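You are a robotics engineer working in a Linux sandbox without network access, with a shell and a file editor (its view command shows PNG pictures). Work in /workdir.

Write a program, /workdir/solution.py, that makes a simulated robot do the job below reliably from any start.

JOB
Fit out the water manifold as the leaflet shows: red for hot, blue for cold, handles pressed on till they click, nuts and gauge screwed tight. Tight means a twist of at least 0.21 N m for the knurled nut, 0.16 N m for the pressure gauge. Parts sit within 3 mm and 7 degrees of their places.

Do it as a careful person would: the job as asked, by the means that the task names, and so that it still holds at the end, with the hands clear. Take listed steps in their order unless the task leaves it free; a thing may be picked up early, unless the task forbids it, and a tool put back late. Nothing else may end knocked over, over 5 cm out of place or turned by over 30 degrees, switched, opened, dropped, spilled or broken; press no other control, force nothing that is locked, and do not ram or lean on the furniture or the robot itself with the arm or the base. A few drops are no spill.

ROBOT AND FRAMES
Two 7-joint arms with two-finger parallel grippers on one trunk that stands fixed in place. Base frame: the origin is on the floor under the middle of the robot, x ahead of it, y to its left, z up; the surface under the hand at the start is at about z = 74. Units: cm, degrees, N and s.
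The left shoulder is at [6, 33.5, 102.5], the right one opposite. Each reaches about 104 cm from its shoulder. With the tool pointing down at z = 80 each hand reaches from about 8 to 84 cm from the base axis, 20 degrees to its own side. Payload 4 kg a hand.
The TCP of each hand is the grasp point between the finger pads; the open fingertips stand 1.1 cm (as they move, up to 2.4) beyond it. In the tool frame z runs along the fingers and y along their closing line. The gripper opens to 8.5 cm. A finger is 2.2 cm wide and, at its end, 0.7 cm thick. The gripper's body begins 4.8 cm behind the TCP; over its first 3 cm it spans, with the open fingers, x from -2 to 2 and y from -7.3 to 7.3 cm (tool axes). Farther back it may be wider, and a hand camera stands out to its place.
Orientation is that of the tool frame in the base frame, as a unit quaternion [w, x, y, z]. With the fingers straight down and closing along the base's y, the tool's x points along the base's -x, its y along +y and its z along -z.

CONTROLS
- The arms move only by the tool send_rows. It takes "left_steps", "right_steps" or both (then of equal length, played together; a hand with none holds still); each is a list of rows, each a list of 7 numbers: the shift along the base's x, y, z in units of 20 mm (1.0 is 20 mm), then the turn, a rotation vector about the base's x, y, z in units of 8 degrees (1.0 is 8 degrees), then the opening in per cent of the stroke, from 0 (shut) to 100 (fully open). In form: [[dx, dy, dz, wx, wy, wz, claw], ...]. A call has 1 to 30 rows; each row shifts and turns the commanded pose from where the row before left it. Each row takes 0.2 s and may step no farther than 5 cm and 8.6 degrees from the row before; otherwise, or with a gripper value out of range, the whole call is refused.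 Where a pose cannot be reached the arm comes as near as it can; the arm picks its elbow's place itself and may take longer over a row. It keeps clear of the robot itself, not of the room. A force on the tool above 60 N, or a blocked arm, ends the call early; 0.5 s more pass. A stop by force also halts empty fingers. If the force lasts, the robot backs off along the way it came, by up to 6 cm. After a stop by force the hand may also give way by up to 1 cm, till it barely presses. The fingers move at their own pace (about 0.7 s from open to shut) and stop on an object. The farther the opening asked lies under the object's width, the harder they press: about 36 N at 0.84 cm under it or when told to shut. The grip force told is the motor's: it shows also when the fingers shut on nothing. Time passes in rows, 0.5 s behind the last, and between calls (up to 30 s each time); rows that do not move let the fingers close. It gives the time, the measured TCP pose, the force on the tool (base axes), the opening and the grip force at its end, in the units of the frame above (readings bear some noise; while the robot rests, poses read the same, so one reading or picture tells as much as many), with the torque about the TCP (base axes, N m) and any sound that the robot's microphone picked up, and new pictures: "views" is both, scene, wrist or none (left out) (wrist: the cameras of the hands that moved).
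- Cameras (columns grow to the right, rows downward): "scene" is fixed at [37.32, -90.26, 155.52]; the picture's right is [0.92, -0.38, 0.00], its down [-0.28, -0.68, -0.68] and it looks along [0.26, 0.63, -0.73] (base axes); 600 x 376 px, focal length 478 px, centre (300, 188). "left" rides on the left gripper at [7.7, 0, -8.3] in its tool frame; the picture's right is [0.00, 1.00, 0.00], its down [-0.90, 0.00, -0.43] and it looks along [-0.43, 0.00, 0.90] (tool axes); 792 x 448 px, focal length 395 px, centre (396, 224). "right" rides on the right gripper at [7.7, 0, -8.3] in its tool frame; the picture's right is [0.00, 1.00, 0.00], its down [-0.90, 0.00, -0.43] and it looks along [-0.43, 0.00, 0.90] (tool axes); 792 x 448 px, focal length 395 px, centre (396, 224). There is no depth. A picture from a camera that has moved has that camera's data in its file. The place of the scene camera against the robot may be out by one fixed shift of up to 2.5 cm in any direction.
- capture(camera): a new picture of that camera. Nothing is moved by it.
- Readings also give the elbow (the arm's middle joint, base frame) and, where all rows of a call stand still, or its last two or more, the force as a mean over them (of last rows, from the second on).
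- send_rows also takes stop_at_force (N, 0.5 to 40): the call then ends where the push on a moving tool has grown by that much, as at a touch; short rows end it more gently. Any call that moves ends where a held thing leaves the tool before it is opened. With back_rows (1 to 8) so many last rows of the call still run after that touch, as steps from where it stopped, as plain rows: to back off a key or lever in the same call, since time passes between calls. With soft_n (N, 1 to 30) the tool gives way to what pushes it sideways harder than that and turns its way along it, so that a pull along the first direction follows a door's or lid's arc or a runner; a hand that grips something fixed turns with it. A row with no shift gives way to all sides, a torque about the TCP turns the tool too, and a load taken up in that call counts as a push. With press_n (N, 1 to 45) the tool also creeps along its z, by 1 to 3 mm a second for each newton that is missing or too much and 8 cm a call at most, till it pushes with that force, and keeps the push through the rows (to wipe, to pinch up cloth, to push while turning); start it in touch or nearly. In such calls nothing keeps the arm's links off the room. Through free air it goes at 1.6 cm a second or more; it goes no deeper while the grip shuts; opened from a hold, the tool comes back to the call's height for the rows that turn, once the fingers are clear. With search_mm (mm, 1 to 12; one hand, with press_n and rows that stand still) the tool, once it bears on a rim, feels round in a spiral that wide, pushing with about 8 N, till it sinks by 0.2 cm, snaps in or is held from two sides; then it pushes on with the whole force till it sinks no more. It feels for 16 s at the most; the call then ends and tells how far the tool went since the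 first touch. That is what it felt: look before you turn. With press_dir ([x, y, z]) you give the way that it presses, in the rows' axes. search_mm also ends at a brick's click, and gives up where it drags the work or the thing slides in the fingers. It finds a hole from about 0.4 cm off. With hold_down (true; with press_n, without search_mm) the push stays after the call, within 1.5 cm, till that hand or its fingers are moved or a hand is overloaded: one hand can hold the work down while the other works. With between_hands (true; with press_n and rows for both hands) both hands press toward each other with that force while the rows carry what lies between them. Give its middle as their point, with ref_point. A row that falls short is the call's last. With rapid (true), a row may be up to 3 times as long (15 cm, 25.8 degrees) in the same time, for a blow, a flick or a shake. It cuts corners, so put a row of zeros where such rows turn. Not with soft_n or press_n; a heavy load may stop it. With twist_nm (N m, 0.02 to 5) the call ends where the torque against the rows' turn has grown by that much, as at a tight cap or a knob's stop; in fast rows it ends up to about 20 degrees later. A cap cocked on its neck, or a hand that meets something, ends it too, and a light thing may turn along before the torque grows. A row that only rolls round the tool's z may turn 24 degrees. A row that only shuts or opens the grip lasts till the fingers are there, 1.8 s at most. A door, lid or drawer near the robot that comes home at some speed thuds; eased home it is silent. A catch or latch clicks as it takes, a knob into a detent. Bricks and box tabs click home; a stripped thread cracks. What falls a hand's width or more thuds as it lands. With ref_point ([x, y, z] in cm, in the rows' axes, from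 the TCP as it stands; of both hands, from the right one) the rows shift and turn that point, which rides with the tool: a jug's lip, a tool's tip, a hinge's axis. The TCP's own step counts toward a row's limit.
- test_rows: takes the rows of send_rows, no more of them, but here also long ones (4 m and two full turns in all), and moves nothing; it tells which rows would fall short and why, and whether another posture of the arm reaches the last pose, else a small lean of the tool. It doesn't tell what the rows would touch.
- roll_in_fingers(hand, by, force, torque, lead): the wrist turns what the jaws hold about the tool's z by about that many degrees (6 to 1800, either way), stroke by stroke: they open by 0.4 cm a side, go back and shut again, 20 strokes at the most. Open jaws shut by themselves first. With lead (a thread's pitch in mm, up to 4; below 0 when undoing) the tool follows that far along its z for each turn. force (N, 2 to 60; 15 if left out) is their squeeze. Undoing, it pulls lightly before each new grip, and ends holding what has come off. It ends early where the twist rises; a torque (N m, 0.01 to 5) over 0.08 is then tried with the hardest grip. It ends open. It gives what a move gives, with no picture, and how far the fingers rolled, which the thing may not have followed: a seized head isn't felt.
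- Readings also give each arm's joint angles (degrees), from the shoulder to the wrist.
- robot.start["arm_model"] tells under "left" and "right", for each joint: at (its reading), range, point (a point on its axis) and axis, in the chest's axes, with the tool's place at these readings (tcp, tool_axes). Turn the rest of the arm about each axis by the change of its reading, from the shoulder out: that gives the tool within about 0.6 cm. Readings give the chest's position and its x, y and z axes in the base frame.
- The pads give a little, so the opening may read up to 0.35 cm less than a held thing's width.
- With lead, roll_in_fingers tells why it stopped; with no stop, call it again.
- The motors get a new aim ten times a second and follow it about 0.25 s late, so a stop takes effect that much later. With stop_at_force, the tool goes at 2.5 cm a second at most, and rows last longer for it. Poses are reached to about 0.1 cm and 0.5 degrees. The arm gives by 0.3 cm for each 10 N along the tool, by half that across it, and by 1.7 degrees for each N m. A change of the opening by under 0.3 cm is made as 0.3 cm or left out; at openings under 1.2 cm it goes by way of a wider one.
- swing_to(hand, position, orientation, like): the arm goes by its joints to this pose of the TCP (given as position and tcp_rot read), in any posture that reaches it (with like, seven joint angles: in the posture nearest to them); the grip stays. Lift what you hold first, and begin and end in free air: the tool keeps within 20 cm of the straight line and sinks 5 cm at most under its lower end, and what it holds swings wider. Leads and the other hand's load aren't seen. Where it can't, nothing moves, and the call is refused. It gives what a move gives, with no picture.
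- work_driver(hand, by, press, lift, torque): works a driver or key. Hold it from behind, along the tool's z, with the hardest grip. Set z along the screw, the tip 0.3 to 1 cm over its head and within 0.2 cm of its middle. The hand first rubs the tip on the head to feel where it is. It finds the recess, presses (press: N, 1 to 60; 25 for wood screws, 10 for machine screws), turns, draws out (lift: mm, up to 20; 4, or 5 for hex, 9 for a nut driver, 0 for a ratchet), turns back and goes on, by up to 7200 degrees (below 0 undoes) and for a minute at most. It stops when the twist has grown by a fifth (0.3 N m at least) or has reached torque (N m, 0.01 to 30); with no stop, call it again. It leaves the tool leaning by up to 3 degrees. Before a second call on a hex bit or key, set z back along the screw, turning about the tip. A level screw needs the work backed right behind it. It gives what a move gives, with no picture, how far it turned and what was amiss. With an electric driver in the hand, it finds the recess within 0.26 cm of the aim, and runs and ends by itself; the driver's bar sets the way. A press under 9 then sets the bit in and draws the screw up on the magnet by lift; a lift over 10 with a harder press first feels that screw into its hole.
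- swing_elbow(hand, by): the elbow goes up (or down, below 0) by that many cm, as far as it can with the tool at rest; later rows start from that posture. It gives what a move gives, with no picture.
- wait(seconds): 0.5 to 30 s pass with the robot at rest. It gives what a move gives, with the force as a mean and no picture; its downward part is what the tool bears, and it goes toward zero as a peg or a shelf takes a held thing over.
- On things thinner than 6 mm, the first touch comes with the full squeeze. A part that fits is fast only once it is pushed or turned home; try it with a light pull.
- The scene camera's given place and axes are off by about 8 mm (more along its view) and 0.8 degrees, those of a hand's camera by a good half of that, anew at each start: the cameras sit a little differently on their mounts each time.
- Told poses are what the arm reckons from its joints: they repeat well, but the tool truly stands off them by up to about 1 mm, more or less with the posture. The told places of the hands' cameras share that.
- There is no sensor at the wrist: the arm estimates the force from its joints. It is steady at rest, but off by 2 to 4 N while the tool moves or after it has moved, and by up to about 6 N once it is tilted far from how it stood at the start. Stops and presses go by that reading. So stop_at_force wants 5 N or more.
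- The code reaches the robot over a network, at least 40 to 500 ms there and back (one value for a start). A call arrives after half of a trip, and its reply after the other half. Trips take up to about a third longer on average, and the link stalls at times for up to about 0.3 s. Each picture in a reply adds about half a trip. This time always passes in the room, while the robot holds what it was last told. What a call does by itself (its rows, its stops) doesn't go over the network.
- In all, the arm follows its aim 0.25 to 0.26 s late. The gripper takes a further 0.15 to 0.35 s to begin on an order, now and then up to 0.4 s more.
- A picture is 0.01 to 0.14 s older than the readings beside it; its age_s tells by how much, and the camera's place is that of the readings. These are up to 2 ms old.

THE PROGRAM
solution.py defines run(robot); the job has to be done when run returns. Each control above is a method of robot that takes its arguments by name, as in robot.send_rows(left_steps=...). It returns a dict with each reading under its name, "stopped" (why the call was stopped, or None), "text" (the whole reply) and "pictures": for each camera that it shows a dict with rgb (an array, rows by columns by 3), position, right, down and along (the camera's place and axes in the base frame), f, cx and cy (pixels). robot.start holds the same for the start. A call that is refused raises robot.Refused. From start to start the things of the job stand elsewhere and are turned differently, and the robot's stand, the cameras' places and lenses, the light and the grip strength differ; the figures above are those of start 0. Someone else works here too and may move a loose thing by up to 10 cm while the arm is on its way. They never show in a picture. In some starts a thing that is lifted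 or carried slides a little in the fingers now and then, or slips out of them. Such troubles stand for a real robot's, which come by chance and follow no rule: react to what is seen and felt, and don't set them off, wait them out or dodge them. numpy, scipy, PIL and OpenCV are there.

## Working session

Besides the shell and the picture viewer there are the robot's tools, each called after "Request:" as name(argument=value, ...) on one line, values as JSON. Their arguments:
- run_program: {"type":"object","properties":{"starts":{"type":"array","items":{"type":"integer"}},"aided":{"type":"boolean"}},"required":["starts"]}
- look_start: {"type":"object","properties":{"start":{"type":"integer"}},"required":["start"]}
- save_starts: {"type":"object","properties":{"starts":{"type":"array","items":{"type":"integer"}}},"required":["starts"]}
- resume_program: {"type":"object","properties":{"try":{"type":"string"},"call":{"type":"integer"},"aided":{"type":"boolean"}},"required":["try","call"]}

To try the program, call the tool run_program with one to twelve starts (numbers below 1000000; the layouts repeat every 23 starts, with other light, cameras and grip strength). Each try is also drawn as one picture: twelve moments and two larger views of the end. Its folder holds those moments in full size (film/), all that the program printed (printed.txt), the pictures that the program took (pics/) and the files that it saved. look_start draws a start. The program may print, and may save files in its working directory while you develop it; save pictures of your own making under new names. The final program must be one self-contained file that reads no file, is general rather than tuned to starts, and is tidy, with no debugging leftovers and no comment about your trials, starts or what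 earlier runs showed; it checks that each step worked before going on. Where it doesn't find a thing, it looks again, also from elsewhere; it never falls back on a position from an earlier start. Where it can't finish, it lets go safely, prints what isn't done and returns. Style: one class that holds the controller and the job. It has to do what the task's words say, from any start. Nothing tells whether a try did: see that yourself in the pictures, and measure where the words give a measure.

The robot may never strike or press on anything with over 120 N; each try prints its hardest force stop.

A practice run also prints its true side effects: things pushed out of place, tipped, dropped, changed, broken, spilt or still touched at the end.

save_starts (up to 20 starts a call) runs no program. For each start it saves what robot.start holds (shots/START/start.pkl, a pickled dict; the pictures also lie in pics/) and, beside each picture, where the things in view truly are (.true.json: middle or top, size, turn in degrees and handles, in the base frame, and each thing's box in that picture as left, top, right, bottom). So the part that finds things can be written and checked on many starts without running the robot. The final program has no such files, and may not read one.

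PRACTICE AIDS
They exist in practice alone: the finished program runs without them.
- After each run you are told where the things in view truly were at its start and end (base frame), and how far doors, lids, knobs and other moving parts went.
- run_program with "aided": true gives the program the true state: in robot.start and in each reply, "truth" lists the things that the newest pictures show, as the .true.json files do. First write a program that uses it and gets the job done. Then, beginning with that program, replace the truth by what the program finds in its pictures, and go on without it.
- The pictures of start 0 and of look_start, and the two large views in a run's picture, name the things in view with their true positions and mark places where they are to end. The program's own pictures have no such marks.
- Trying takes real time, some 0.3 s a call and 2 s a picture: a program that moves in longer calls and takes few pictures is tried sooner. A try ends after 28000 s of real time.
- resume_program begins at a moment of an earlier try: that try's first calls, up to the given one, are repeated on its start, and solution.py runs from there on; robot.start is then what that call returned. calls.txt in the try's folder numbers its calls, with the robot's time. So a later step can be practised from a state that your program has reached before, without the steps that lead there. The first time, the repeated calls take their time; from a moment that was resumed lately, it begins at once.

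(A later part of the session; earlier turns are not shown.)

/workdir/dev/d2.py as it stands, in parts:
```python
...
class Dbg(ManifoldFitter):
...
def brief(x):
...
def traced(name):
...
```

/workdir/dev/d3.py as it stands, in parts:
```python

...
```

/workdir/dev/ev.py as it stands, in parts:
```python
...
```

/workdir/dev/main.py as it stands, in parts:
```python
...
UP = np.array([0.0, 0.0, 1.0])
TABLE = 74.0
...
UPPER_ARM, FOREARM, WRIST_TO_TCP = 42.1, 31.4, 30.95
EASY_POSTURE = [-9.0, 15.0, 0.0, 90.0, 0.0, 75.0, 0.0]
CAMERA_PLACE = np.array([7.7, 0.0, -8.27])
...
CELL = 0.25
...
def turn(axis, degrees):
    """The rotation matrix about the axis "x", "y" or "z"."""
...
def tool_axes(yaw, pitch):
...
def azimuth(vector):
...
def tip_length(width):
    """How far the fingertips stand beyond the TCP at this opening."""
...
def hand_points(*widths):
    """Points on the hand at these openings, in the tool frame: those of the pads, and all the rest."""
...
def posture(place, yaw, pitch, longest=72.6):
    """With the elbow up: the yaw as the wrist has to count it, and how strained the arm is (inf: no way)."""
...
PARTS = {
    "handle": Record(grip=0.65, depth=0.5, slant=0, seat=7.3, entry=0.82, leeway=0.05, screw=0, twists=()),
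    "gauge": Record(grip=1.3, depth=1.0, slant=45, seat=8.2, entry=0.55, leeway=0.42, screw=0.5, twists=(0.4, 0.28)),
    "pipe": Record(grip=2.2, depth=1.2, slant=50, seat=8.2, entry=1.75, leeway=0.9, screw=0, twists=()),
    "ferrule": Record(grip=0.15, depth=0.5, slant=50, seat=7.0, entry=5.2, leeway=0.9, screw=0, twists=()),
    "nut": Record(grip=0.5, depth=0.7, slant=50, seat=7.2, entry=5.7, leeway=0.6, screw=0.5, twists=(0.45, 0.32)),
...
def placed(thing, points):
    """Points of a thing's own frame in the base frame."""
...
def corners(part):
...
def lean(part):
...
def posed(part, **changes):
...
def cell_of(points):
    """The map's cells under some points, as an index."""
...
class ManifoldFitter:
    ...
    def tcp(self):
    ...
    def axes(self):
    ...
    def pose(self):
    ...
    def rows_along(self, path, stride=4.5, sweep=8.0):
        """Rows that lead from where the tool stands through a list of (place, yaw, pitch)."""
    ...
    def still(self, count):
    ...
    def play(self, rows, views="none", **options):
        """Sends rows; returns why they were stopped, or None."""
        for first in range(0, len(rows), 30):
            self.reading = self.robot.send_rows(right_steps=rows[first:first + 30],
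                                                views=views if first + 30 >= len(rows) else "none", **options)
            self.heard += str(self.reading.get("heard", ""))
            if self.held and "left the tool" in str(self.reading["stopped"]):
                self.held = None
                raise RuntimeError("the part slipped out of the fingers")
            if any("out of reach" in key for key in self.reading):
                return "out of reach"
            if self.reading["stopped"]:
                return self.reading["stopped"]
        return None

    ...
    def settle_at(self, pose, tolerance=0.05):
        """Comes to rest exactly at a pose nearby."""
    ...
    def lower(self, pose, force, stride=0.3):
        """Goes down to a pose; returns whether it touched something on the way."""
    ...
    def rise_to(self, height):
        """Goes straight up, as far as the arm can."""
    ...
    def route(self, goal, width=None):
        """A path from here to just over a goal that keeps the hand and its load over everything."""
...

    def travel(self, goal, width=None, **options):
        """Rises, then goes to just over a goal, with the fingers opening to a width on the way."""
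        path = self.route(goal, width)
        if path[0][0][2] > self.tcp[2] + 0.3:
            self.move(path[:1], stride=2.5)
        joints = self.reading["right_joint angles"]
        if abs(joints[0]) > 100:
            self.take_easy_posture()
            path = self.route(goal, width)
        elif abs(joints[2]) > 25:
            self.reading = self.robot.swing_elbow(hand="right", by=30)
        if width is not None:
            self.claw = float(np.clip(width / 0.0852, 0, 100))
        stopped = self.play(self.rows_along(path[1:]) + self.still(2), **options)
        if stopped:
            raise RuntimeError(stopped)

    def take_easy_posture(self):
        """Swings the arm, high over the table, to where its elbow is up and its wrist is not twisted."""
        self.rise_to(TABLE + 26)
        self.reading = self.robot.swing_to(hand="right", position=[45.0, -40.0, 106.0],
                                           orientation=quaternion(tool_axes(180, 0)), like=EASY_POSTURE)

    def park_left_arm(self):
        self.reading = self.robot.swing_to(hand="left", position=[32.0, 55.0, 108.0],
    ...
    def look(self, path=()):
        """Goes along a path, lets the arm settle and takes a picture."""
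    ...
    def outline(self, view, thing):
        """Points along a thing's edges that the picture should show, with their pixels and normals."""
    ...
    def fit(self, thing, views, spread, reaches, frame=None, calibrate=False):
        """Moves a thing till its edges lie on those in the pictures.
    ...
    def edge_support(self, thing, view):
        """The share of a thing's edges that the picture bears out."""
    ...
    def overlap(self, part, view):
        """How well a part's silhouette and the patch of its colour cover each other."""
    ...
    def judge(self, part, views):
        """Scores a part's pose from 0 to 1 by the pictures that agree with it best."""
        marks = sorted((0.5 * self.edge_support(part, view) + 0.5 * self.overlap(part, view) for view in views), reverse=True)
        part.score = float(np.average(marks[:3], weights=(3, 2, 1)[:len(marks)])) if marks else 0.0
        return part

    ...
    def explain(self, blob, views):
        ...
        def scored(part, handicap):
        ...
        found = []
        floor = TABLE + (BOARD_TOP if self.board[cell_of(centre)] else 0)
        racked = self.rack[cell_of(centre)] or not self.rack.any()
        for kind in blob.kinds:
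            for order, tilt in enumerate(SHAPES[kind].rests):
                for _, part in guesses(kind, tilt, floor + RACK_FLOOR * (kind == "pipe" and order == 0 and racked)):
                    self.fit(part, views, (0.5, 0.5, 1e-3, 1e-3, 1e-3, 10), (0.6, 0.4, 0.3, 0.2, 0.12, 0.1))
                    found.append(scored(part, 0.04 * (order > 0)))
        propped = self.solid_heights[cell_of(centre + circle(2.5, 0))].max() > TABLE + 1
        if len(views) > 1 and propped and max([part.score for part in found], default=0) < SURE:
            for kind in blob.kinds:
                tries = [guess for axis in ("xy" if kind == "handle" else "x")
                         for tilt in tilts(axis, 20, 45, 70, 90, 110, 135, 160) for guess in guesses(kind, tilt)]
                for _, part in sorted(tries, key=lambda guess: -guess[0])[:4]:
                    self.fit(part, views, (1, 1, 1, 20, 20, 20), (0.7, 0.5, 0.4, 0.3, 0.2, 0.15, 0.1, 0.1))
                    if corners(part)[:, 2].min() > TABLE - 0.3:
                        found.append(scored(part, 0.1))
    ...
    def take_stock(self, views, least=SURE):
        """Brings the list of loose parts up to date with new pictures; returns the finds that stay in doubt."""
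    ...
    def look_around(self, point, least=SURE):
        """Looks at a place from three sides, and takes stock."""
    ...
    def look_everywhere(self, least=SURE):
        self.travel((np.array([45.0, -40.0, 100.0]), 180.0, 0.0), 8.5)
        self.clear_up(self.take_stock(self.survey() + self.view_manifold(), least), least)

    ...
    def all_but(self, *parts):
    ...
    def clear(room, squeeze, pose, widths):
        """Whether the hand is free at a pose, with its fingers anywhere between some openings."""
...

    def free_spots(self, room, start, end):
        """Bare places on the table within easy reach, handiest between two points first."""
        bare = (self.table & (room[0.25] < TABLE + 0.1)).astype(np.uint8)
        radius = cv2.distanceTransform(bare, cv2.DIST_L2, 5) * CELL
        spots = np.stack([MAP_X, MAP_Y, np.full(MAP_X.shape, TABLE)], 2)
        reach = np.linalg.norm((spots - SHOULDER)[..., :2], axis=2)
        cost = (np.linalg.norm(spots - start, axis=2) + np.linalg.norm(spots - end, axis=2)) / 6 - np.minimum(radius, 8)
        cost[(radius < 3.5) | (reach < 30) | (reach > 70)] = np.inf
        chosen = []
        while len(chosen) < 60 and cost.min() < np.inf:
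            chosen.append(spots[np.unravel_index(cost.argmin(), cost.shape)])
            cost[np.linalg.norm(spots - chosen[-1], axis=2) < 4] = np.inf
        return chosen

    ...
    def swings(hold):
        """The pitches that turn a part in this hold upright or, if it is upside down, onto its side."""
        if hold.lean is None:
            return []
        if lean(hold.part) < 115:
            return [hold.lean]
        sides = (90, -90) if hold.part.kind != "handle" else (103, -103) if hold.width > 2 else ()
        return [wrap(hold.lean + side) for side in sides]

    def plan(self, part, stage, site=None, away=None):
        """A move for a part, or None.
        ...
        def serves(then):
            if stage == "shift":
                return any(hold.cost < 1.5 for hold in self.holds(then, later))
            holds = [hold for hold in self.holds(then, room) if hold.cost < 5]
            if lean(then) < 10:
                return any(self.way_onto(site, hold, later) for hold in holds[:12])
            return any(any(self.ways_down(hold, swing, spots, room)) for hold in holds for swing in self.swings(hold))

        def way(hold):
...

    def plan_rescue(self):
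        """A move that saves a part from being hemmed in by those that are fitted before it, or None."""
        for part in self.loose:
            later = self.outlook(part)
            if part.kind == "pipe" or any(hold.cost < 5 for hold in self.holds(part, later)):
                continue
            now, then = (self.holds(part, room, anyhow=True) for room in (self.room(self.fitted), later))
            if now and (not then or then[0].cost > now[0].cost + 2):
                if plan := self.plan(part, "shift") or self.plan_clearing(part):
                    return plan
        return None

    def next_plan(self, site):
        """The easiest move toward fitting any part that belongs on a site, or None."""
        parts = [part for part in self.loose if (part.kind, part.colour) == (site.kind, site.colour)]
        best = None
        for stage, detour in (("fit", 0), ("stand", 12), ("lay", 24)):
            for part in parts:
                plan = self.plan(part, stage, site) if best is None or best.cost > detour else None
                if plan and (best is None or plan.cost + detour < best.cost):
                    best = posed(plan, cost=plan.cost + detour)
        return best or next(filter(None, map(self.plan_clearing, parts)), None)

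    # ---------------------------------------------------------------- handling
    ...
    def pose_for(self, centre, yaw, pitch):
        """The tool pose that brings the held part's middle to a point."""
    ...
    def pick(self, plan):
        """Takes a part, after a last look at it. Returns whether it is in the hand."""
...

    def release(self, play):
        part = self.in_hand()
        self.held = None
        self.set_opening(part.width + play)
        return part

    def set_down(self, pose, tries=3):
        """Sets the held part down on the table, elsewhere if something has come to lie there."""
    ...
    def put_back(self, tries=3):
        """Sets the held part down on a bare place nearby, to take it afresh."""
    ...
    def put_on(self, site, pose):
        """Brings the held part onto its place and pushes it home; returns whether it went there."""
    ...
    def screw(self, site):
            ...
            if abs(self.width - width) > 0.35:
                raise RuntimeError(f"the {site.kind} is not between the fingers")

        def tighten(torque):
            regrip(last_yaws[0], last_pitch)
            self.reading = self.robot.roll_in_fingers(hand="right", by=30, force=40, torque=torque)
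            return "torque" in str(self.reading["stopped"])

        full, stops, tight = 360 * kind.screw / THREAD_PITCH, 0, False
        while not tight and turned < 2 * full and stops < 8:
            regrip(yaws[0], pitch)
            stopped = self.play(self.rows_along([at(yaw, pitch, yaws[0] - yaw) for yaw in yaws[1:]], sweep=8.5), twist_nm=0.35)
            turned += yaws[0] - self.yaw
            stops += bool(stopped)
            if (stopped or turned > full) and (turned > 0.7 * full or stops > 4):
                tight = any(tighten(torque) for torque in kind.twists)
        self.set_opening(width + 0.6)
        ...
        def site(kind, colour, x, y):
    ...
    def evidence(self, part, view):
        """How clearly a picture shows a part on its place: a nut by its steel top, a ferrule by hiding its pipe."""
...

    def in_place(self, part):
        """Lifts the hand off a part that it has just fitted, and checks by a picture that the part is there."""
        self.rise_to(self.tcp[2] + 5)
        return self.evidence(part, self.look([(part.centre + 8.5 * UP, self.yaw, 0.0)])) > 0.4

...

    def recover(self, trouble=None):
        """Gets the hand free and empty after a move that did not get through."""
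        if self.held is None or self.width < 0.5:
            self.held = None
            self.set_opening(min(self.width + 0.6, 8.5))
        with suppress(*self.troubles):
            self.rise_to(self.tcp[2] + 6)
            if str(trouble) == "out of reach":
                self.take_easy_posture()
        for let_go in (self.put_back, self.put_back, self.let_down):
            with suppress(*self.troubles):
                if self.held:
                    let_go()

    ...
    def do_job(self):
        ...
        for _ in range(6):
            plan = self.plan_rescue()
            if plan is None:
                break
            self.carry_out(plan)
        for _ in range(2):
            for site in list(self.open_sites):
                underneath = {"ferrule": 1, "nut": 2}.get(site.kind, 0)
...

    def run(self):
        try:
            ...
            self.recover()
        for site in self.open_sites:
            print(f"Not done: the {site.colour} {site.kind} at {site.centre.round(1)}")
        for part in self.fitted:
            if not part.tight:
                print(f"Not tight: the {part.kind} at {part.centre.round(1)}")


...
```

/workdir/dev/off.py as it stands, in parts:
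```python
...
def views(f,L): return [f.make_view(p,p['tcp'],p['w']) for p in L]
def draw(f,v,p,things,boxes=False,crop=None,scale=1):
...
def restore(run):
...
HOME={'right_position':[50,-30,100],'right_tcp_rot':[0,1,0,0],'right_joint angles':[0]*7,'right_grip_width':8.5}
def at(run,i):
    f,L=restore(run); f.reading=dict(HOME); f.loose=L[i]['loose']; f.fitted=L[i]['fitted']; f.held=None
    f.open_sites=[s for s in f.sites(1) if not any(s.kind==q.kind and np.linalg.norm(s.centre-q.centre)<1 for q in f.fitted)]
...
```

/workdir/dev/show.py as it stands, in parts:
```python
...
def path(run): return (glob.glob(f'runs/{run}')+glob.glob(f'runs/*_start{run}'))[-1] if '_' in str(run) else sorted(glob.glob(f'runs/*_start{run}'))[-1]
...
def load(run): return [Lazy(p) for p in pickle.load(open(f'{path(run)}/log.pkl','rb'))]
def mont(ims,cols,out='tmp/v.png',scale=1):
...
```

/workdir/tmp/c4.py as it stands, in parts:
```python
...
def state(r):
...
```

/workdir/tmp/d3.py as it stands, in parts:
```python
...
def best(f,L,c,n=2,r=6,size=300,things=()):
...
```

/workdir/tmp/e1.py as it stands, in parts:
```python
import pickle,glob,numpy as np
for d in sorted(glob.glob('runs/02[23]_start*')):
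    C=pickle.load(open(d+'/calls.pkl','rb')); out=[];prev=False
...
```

```bash
cd /workdir; cat tmp/d3.py; python tmp/d3.py 023_start245 023_start251 023_start261 023_start244 023_start246 | cut -c1-200
```

```text
exec(open('dev/off.py').read())
def best(f,L,c,n=2,r=6,size=300,things=()):
    V=[views(f,[p])[0] for p in L]; rk=[]
    for v,p in zip(V,L):
        if f.sample(v.open,f.project(v,c+circle(2.5,0,count=8))).all():
            e=f.camera(v)[0]; rk.append((np.linalg.norm(e-c)**2/(e[2]-c[2]),len(rk),v,p))
    rk.sort(key=lambda x:x[:2]); out=[];used=[]
    for _,_,v,p in rk:
        if all(np.linalg.norm(f.camera(v)[0]-u)>7 for u in used) and len(out)<n:
            used.append(f.camera(v)[0]); out.append(draw(f,v,p,things,crop=(c,r,size),scale=2))
    return out
if __name__=='__main__':
  ims=[]
  for run in sys.argv[1:]:
    f,L=restore(run); T=[]
    for p in L[::-1][:40]:
        for t in p.get('truth') or []:
            if not any(t['name']==u['name'] and np.linalg.norm(np.subtract(t['centre'],u['centre']))<0.5 for u in T): T.append(t)
    for site in f.open_sites:
        if len(f.mates(site))!={"ferrule": 1, "nut": 2}.get(site.kind, 0): continue
        for t in T:
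            if site.kind in t['name'] and (site.colour in t['name'] or site.colour in('plain','brass')) and t['centre'][2]<80.5 and not t.get('done'):
                t['done']=1; c=np.array(t['centre']); 
                kn=[q for q in f.loose if q.kind==site.kind and np.linalg.norm(q.centre-c)<3]
                print(run,t['name'],c,'local',(c-f.manifold.centre),'tilt',t['tilt'],'known',[(q.centre,round(lean(q)),round(q.score,2)) for q in kn])
                for im in best(f,L[-20:],c,things=kn): cv2.putText(im,run[9:],(3,14),0,.5,(0,255,255)); ims.append(im)
                break
  mont(ims,4)
023_start245 red valve handle [63.6 -5.3 77. ] local [ 6.1  13.19  3.  ] tilt 0 known [(array([64.28, -7.38, 77.05]), 0, 0.82)]
023_start251 red pipe [58.8 -4.8 76.6] local [1.35 8.69 2.6 ] tilt 90 known [(array([58.76, -4.66, 76.6 ]), 90, 0.87)]
023_start261 red valve handle [ 69.4 -22.   76.6] local [1.88 6.49 2.6 ] tilt 103 known [(array([ 69.45, -21.99,  76.59]), 103, 0.76)]
```

View /workdir/tmp/v.png

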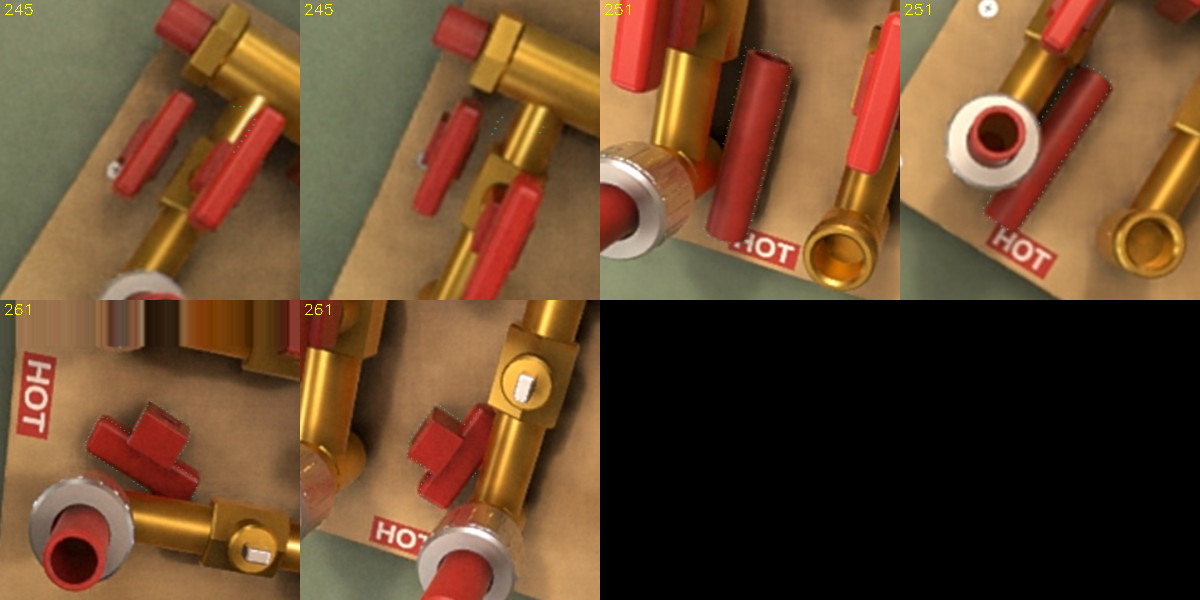

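```bash
cd /workdir; cat > tmp/e2.py <<'E'
exec(open('dev/off.py').read())
import os
for d in sorted(glob.glob('runs/0[12]*_start*')):
    if not os.path.exists(d+'/calls.pkl') or not os.path.exists(d+'/state.pkl'): continue
    try: C=pickle.load(open(d+'/calls.pkl','rb')); S=pickle.load(open(d+'/state.pkl','rb'))
    except Exception as e: continue
    m=S.get('manifold')
    for i,c in enumerate(C):
        if 'left the tool' in str(c.get('stopped')) and m is not None:
            w=C[i-1].get('right_grip_width')
            print(d[5:],i,c['tag'],'w',w,((np.array(c['right_position'])-m.centre)@m.axes).round(0),end=' | ')
E
python tmp/e2.py
```

```text
013_start1 320 put_on w 3.11 [-4. -2. 14.] | 016_start4 157 set_down w 2.69 [  4. -28.   4.] | 016_start4 169 set_down w 2.69 [ -4. -28.   4.] | 016_start8 275 put_on w 1.6 [ 7. 22. 13.] | 019_start13 178 put_on w 0.99 [  7. -14.  11.] | 019_start8 612 put_on w 3.07 [-3.  8. 15.] | 022_start230 149 set_down w 4.39 [  4. -22.   5.] | 022_start231 376 put_on w 3.12 [ -7. -13.   6.] | 022_start236 90 set_down w 4.41 [  5. -25.   5.] | 022_start236 148 set_down w 4.41 [  4. -26.   4.] | 022_start243 208 put_on w 4.89 [10. -0. 12.] | 022_start243 292 put_on w 1.6 [ 0. -4. 15.] | 023_start244 168 set_down w 3.75 [ 16. -23.   3.] | 023_start245 388 put_on w 1.36 [-2. 26. 12.] | 023_start247 545 put_on w 3.08 [ 0. 23. 11.] | 
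```

```bash
cd /workdir; cat > tmp/e3.py <<'E'
exec(open('tmp/d3.py').read().split("if __name__")[0])
ims=[]
for d in sorted(glob.glob('runs/02[23]_start*')):
    C=pickle.load(open(d+'/calls.pkl','rb')); seen=[]
    for i,c in enumerate(C):
        for t in c.get('truth') or []:
            if 'ferrule' in t['name'] and 75.4<t['centre'][2]<80.5 and c['tag'].startswith('look') and not any(np.linalg.norm(np.subtract(t['centre'],u))<0.5 for u in seen):
                seen.append(t['centre']); print(d,i,t['centre'],t['tilt'])
                f,L=restore(d[5:]); L=[p for p in L if i<=p['call']<=i+8]
                ims+=best(f,L,np.array(t['centre']),n=3,r=5,size=260)
if ims: mont(ims,3)
E
python tmp/e3.py
```

```text
(no output)
```

```bash
cd /workdir; cat > tmp/e4.py <<'E'
exec(open('dev/off.py').read())
f,L=restore('023_start245'); last=None
for i,p in enumerate(L):
    for q in p['loose']:
        if q.kind=='handle' and np.linalg.norm(q.centre[:2]-[64,-6])<4:
            s=(tuple(q.centre.round(1)),round(q.score,2))
            if s!=last: print(i,p['name'],q.centre,round(lean(q)),round(q.score,2),q.level,len(p['fitted'])); last=s
E
python tmp/e4.py | head -12; python dev/ev.py 023 | grep '^245' | cut -c1-700
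```

```text
26 pick [64.28 -7.38 77.05] 0 0.82 True 0
245: v13 c16 pickF <stand handle[ 43.9 -40.49 74.79] l103 s0.90 hold[71. 45.] sk0 as0 -> [ 45. ; v17 c29 set_down 'TESTDROP handle') ; v23 c74 put_on 'TESTDROP handle') ; v30 NOPLAN handle ; v42 NOPLAN handle ; v54 NOPLAN handle ; v56 c183 put_on 'TESTDROP handle') ; v64 c238 set_down 'TESTDROP handle') ; v68 c253 set_down 'TESTDROP handle') ; v81 c389 put_on 'the part slipped out of the fingers') ; v85 c402 put_on 'TESTDROP pipe') ; v90 NOPLAN pipe ; v123 NOPLAN handle ; v135 NOPLAN handle ; v147 NOPLAN handle
```

```bash
cd /workdir; cat > tmp/e4.py <<'E'
exec(open('dev/off.py').read())
f,L=at('023_start245',23); V=views(f,L[23:26])
f.take_stock(V); 
for q in f.loose:
    if q.kind=='handle': print(q.centre,round(lean(q)),round(q.score,2),q.level)
print([(t['centre'],t['tilt'],t['yaw']) for t in L[25]['truth'] if 'handle' in t['name']])
q=[q for q in L[26]['loose'] if q.kind=='handle' and np.linalg.norm(q.centre[:2]-[64,-6])<4][0]
print([(len(f.outline(v,q)[0]),round(f.edge_support(q,v),2),round(f.overlap(q,v),2)) for v in V])
mont([draw(f,v,p,[q],crop=(q.centre,6,300),scale=2) for v,p in zip(V,L[23:26])],3)
E
python tmp/e4.py
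```

```text
[ 64.15 -46.11  74.79] 103 0.86 True
[ 47.07 -48.79  74.79] 103 0.83 True
[ 75.5  -28.69  74.79] 103 0.82 True
[64.28 -7.38 77.05] 0 0.83 True
[([63.3, -7.7, 81.4], 0, 86.0), ([75.4, -28.5, 74.8], 103, 93.0), ([47.0, -48.8, 74.8], 103, 96.0), ([64.1, -46.1, 74.8], 103, 84.0)]
[(6, np.float32(1.0), np.float64(0.18)), (12, np.float32(1.0), np.float64(0.73)), (17, np.float32(0.12), np.float64(0.05))]
```

View /workdir/tmp/v.png

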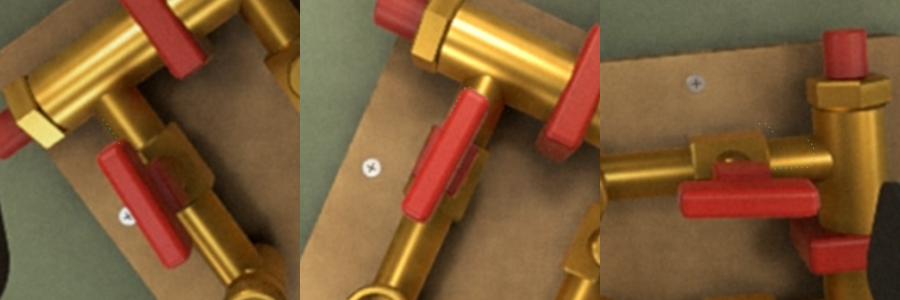

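```bash
cd /workdir; cp dev/main.py dev/main_v2.py; cat > tmp/p1.py <<'E'
s=open('dev/main.py').read()
def rep(a,b,n=1):
    global s
    assert s.count(a)==n,(s.count(a),a)
    s=s.replace(a,b)
rep('''            if self.held and "left the tool" in str(self.reading["stopped"]):''',
    '''            if self.held and ("left the tool" in str(self.reading["stopped"]) or self.width < 0.4):''')
rep(s[s.index('    def travel(self'):s.index('    def take_easy_posture')],'''    def travel(self, goal, width=None, **options):
        """Rises, then goes to just over a goal, with the fingers opening to a width on the way."""
        for afresh in (False, True):
            path = self.route(goal, width)
            if path[0][0][2] > self.tcp[2] + 0.3:
                self.rise_to(path[0][0][2])
            joints = self.reading["right_joint angles"]
            twisted = not self.held and (joints[5] < 0 or abs(joints[4]) > 100)
            if afresh or twisted or abs(joints[0]) > 100 or self.tcp[2] < path[0][0][2] - 0.5:
                self.take_easy_posture()
                path = self.route(goal, width)
            elif abs(joints[2]) > 25:
                self.reading = self.robot.swing_elbow(hand="right", by=30)
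            if width is not None:
                self.claw = float(np.clip(width / 0.0852, 0, 100))
            stopped = self.play(self.rows_along(path[1:]) + self.still(2), **options)
            if stopped != "out of reach":
                break
        if stopped:
            raise RuntimeError(stopped)

''')
rep('''        self.rise_to(TABLE + 26)
        self.reading''','''        self.rise_to(TABLE + 26)
        for _ in range(6):
            if self.tcp[2] < TABLE + 20:
                self.play(self.rows_along([(self.tcp + 0.15 * (HOME - self.tcp) + 3 * UP, self.yaw, 0.7 * self.pitch)], 2.5))
        self.reading''')
rep('position=[45.0, -40.0, 106.0],','position=HOME.tolist(),')
rep('EASY_POSTURE = [','HOME, EASY_POSTURE = np.array([45.0, -40.0, 106.0]), [')
rep('self.travel((np.array([45.0, -40.0, 100.0]), 180.0, 0.0), 8.5)','self.travel((HOME, 180.0, 0.0), 8.5)',2)
rep('''        part.score = float(np.average(marks[:3], weights=(3, 2, 1)[:len(marks)])) if marks else 0.0
''','''        buried = part.level and self.solid_heights[cell_of(part.centre)] > part.centre[2] + 0.5
        part.score = float(np.average(marks[:3], weights=(3, 2, 1)[:len(marks)])) if marks and not buried else 0.0
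''')
rep('''        propped = self.solid_heights''','''        for site in self.open_sites:
            if site.kind in blob.kinds and np.linalg.norm((site.centre - centre)[:2]) < 2 and centre[2] > TABLE + 5:
                part = posed(site, colour=blob.colour, level=False)
                found.append(scored(self.fit(part, views, (0.1, 0.1, 0.5, 3, 3, 5), (0.6, 0.4, 0.2, 0.1)), 0.0))
        propped = self.solid_heights''')
rep('''else (103, -103) if hold.width > 2 else ()''','''else (103, -103, 135, -135) if hold.width > 2 else ()''')
rep('''        """The pitches that turn a part in this hold upright or, if it is upside down, onto its side."""''',
    '''        """The pitches that turn a part in this hold upright or, if it is upside down, toward its side."""''')
rep('''            holds = [hold for hold in self.holds(then, room) if hold.cost < 5]
''','''            if then.kind == "handle" and 115 < lean(then) < 150:
                return True
            holds = [hold for hold in self.holds(then, room) if hold.cost < 5]
''')
rep('''        best = None
        for stage, detour''','''        parts = [part for part in parts if np.linalg.norm(part.centre - site.centre) < 2] or parts
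        best = None
        for stage, detour''')
rep('''        return best or next(filter(None, map(self.plan_clearing, parts)), None)
''','''        makeshifts = (planner(part) for planner in (self.plan_clearing, self.plan_drag) for part in parts)
        return best or next(filter(None, makeshifts), None)
''')
rep('''    def plan_rescue(self):''','''    def plan_drag(self, part):
        """A move that draws a part out of a nook, with the shut fingers pressed on it, or None."""
        room, squeeze = self.room(self.all_but(part)), Record(pads=0.0, body=0.0)
        points, space = corners(part), self.free_space(room)
        crest = np.r_[points[points[:, 2] > points[:, 2].max() - 0.3, :2].mean(0), points[:, 2].max() + tip_length(0)]
        square, options = azimuth(self.manifold.axes[:, 0]), []
        for heading, yaw, aside in product(range(0, 360, 45), range(0, 360, 90), np.arange(-1.2, 1.3, 0.3)):
            ahead, across, _ = turn("z", square + heading).T
            start = crest + aside * across
            yaw, strain = posture(start, square + yaw, 0)
            for length in range(22):
                place, cell = start + length * ahead, cell_of(part.centre + length * ahead)
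                if (posture(place, yaw, 0)[1] == np.inf or not self.clear(room, squeeze, (place, yaw, 0), (0,))
                        or length > 1 and room[0.0][cell] > part.centre[2] or not self.table[cell]):
                    break
                if length > 2 and space[cell] > 2:
                    cost = strain + 3 * abs(aside) + length / 4 + 2 * max(0, 5 - space[cell])
                    options.append(Record(stage="drag", part=part, start=(start, yaw, 0), pose=(place, yaw, 0), cost=cost))
        return min(options, key=lambda option: option.cost, default=None)

    def plan_rescue(self):''')
rep('''    def free_spots(self, room, start, end):
        """Bare places on the table within easy reach, handiest between two points first."""
        bare = (self.table & (room[0.25] < TABLE + 0.1)).astype(np.uint8)
        radius = cv2.distanceTransform(bare, cv2.DIST_L2, 5) * CELL
''','''    def free_space(self, room):
        """For each cell of the map, how far the table is bare round it."""
        return cv2.distanceTransform((self.table & (room[0.25] < TABLE + 0.1)).astype(np.uint8), cv2.DIST_L2, 5) * CELL

    def free_spots(self, room, start, end):
        """Bare places on the table within easy reach, handiest between two points first."""
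        radius = self.free_space(room)
''')
rep('''    def release(self, play):''','''    def drag(self, plan):
        """Presses the shut fingers on a part and slides it along."""
        start, yaw, pitch = plan.start
        self.travel(plan.start, 0.0)
        if self.lower((start - 0.7 * UP, yaw, pitch), 6):
            end = np.r_[plan.pose[0][:2], self.tcp[2]]
            self.play(self.rows_along([(end, yaw, pitch)], 0.5), press_n=8, press_dir=[0, 0, -1], stop_at_force=20)
        self.rise_to(self.tcp[2] + 2)

    def release(self, play):''')
rep('''        full, stops, tight = 360''','''        if np.linalg.norm(self.tcp - site.centre) > 4:
            self.travel(at(yaws[0], pitch), width + 1.0)
            self.lower(at(yaws[0], pitch), 8, stride=0.5)
        full, stops, tight = 360''')
rep(s[s.index('    def in_place(self'):s.index('    def recover(self')],'''    def in_place(self, site):
        """Checks by a picture from close above that a part is on a site."""
        above = site.centre + 8.5 * UP
        if np.linalg.norm((self.tcp - above)[:2]) > 4:
            self.travel((above, 180.0, 0.0), 6.0)
        self.rise_to(above[2] - 2)
        return self.evidence(site, self.look([(above, self.yaw, 0.0)])) > 0.4

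    def finish(self, site):
        """Screws a part that has been put on tight, if it has a thread; returns whether it is then seen in place."""
        screw = PARTS[site.kind].screw
        part = posed(site, centre=site.centre - UP * screw, tight=not screw)
        self.fitted.append(part)
        for _ in range(3):
            try:
                part.tight = part.tight or self.screw(site)
            except self.troubles as trouble:
                self.recover(trouble)
            if not self.in_place(part):
                self.fitted.pop()
                return False
            if part.tight:
                break
        return True

    def carry_out(self, plan, site=None):
        """Makes a planned move, and finds the part again if that goes wrong; returns whether the part is now fitted."""
        lost_at = None
        try:
            if plan.stage == "drag":
                self.drag(plan)
                lost_at = self.tcp
            elif not self.pick(plan):
                lost_at = plan.part.centre
            elif plan.stage != "fit":
                self.set_down(plan.pose)
                if plan.hold.skew or lean(plan.part) > 115:
                    lost_at = self.loose[-1].centre
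            elif not self.put_on(site, plan.pose):
                self.put_back()
                lost_at = self.loose[-1].centre
            else:
                self.release(0.7)
        except self.troubles as trouble:
            lost_at = self.tcp
            self.recover(trouble)
            if plan.stage == "fit" and site.kind in ("ferrule", "nut") and self.in_place(site):
                lost_at = None
        if plan.stage == "fit" and lost_at is None:
            if self.finish(site):
                return True
            lost_at = site.centre
        if lost_at is not None:
            self.look_around(lost_at)
        return False

''')
rep('''            plan = self.plan_rescue()
            if plan is None:
                break
            self.carry_out(plan)
''','''            plan = self.plan_rescue()
            if plan is None:
                break
            with suppress(*self.troubles):
                self.carry_out(plan)
''')
open('dev/main.py','w').write(s)
E
python tmp/p1.py; cat > dev/d4.py <<'E'

RNG=np.random.default_rng()
class Enough(Exception): pass
def _put_on(s,site,pose):
    n=getattr(s,'dropped',None)
    if n is None: n=s.dropped=set()
    if id(site) not in n and RNG.random()<CHANCE.get(site.kind,0):
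        n.add(id(site))
        own=RNG.random()<OWN
        goal=placed(s.manifold,np.array([RNG.uniform(-1,8),RNG.choice([-7.5,0,7.5,-7.5,7.5,13,-13])+RNG.uniform(-1.5,1.5),3.]))
        if own:
            s.travel(pose); seat,y,p=s.pose_for(site.centre,*pose[1:]); s.settle_at((seat+UP*(PARTS[site.kind].entry+0.5),y,p))
        else: s.travel(s.pose_for(goal,*pose[1:]))
        s.release(0.8)
        raise RuntimeError('TESTDROP '+site.kind+' own'*own)
    return _put(s,site,pose)
_put=Dbg.put_on; Dbg.put_on=_put_on
_screw=Dbg.screw
Dbg.screw=lambda s,site: True if not getattr(s,'dropped',None) or id(site) not in s.dropped else _screw(s,site)
_every=Dbg.look_everywhere
def _look(s,*a):
    s.every=getattr(s,'every',0)+1
    if s.every<4 and len(s.robot.calls)<800: _every(s,*a)
Dbg.look_everywhere=_look
traced('drag'); traced('finish')
CHANCE=dict(handle=0.3,gauge=0.3,pipe=0.3,ferrule=0.7,nut=0.3); OWN=0.25
E
sed -i 's/if hasattr(x,.stage.): return/if getattr(x,"stage",0)=="drag": return f"<drag {brief(x.part)} {x.start[0].round(1)} -> {x.pose[0].round(1)}>"\n        if hasattr(x,"stage"): return/' dev/d2.py
cat > tmp/e5.py <<'E'
exec(open('dev/off.py').read())
exec(open('dev/d2.py').read().split("def brief")[1].split("def traced")[0].join(["def brief",""]))
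f,L=at('023_start252',34); t=time.time(); print(brief(f.next_plan(f.open_sites[0])),time.time()-t)
for r in ('023_start251','023_start261'):
    f,L=restore(r); f.reading=dict(HOME0); t=time.time(); print(brief(f.next_plan(f.open_sites[0])),time.time()-t)
f,L=at('023_start245',23); V=views(f,L[23:26]); f.take_stock(V); print([brief(q) for q in f.loose if q.kind=='handle']); print(brief(f.next_plan(f.open_sites[0])))
E
sed -i 's/^HOME={/HOME0={/; s/dict(HOME)/dict(HOME0)/' dev/off.py; grep -ln "dict(HOME)" tmp/*.py | xargs -r sed -i 's/dict(HOME)/dict(HOME0)/'; python tmp/e5.py
```

```text
<stand handle[ 75.78 -40.49  75.25] l180 s0.89 hold[175.  -8.] sk0 as0 -> [ 74.5 -46.   76.3][240. -53.]> 0.47667789459228516
None 1.255262851715088
None 0.9993290901184082
['handle[ 64.15 -46.11  74.79] l103 s0.86', 'handle[ 47.07 -48.79  74.79] l103 s0.83', 'handle[ 75.5  -28.69  74.79] l103 s0.82', 'handle[63.32 -7.7  81.33] l1 s0.80']
<fit handle[63.32 -7.7  81.33] l1 s0.80 hold[176.   0.] sk0 as0 -> [63.3 -7.7 83.8][180.  -0.]>
```

```bash
cd /workdir; cat > tmp/e6.py <<'E'
exec(open('dev/off.py').read())
for r in ('023_start251','023_start261'):
    f,L=restore(r); f.reading=dict(HOME0); s=f.open_sites[0]
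    part=[q for q in f.loose if q.kind==s.kind and f.board[cell_of(q.centre)]][0]
    room=f.room(f.all_but(part)); sq=azimuth(f.manifold.axes[:,0]); pts=corners(part)
    loc=lambda p:(p-f.manifold.centre)@f.manifold.axes
    print(r,loc(part.centre),loc(pts[pts[:,2]>pts[:,2].max()-0.3].mean(0)),[(q.kind[0],round(loc(q.centre)[1])) for q in f.fitted])
    for y in (7.0,7.25,7.5,7.75,8):
        row=[]
        for x in (2,0,-2,-4):
            pl=placed(f.manifold,np.array([x,y,0]))*[1,1,0]+UP*(pts[:,2].max()+2.4); A=tool_axes(sq+90,0)
            row.append([round(float((q[:,2]-room[0.0][cell_of(q)]).min()),1) for q in [pl+h@A.T for h in hand_points(0.0)]])
        print(y,row)
E
python tmp/e6.py
```

```text
023_start251 [1.32 8.82 2.6 ] [1.32 8.82 3.3 ] [('h', 11), ('h', 4), ('h', -4), ('h', -11), ('g', 0), ('p', 11), ('p', -4), ('p', -11), ('f', 11), ('f', -4), ('f', -11), ('n', 11), ('n', -4), ('n', -11)]
7.0 [[1.6, 0.4], [1.6, 0.4], [1.6, 0.4], [1.6, 1.3]]
7.25 [[1.6, -0.6], [1.6, -0.6], [1.6, -0.6], [1.6, 2.7]]
7.5 [[1.6, -0.6], [1.6, -0.6], [1.6, -0.6], [1.6, 2.7]]
7.75 [[1.6, -1.1], [1.6, -1.1], [1.6, -1.1], [1.6, -0.2]]
8 [[1.6, -1.1], [1.6, -4.4], [1.6, -1.1], [1.6, -1.1]]
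023_start261 [1.93 6.5  2.59] [2.08 6.87 3.5 ] [('h', 11), ('h', -4), ('h', -11), ('g', 0), ('p', 11), ('p', 4), ('p', -4), ('p', -11), ('f', 11), ('f', 4), ('f', -4), ('f', -11), ('n', 11), ('n', 4), ('n', -4), ('n', -11)]
7.0 [[1.9, -4.1], [1.9, -4.1], [1.9, -4.1], [1.9, -0.8]]
7.25 [[1.9, -0.8], [1.9, -0.8], [1.9, -0.8], [1.9, 3.0]]
7.5 [[1.9, -0.3], [1.9, -0.3], [1.9, -0.3], [1.9, 3.0]]
7.75 [[1.9, -0.8], [1.9, -0.8], [1.9, -0.8], [1.9, 3.0]]
8 [[1.9, -0.8], [1.9, -4.1], [1.9, -0.8], [1.9, -0.8]]
```

```bash
cd /workdir; cat > tmp/e5.py <<'E'
exec(open('dev/off.py').read())
exec(open('dev/d2.py').read().split("def brief")[1].split("def traced")[0].join(["def brief",""]))
for r in ('023_start251','023_start261'):
    f,L=restore(r); f.reading=dict(HOME0); f.fitted=[q for q in f.fitted if q.kind not in('nut','ferrule')]; t=time.time(); print(brief(f.next_plan(f.open_sites[0])),time.time()-t)
E
python tmp/e5.py; cat dev/main.py dev/d2.py dev/d4.py > solution.py; python -c "import solution"
```

```text
<drag pipe[58.76 -4.66 76.6 ] l90 s0.87 [58.8 -5.9 79.8] -> [48.8 -5.9 79.8]> 1.2423090934753418
<drag handle[ 69.45 -21.99  76.59] l103 s0.76 [ 69.6 -21.3  80.1] -> [ 58.6 -21.3  80.1]> 1.0835561752319336
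```

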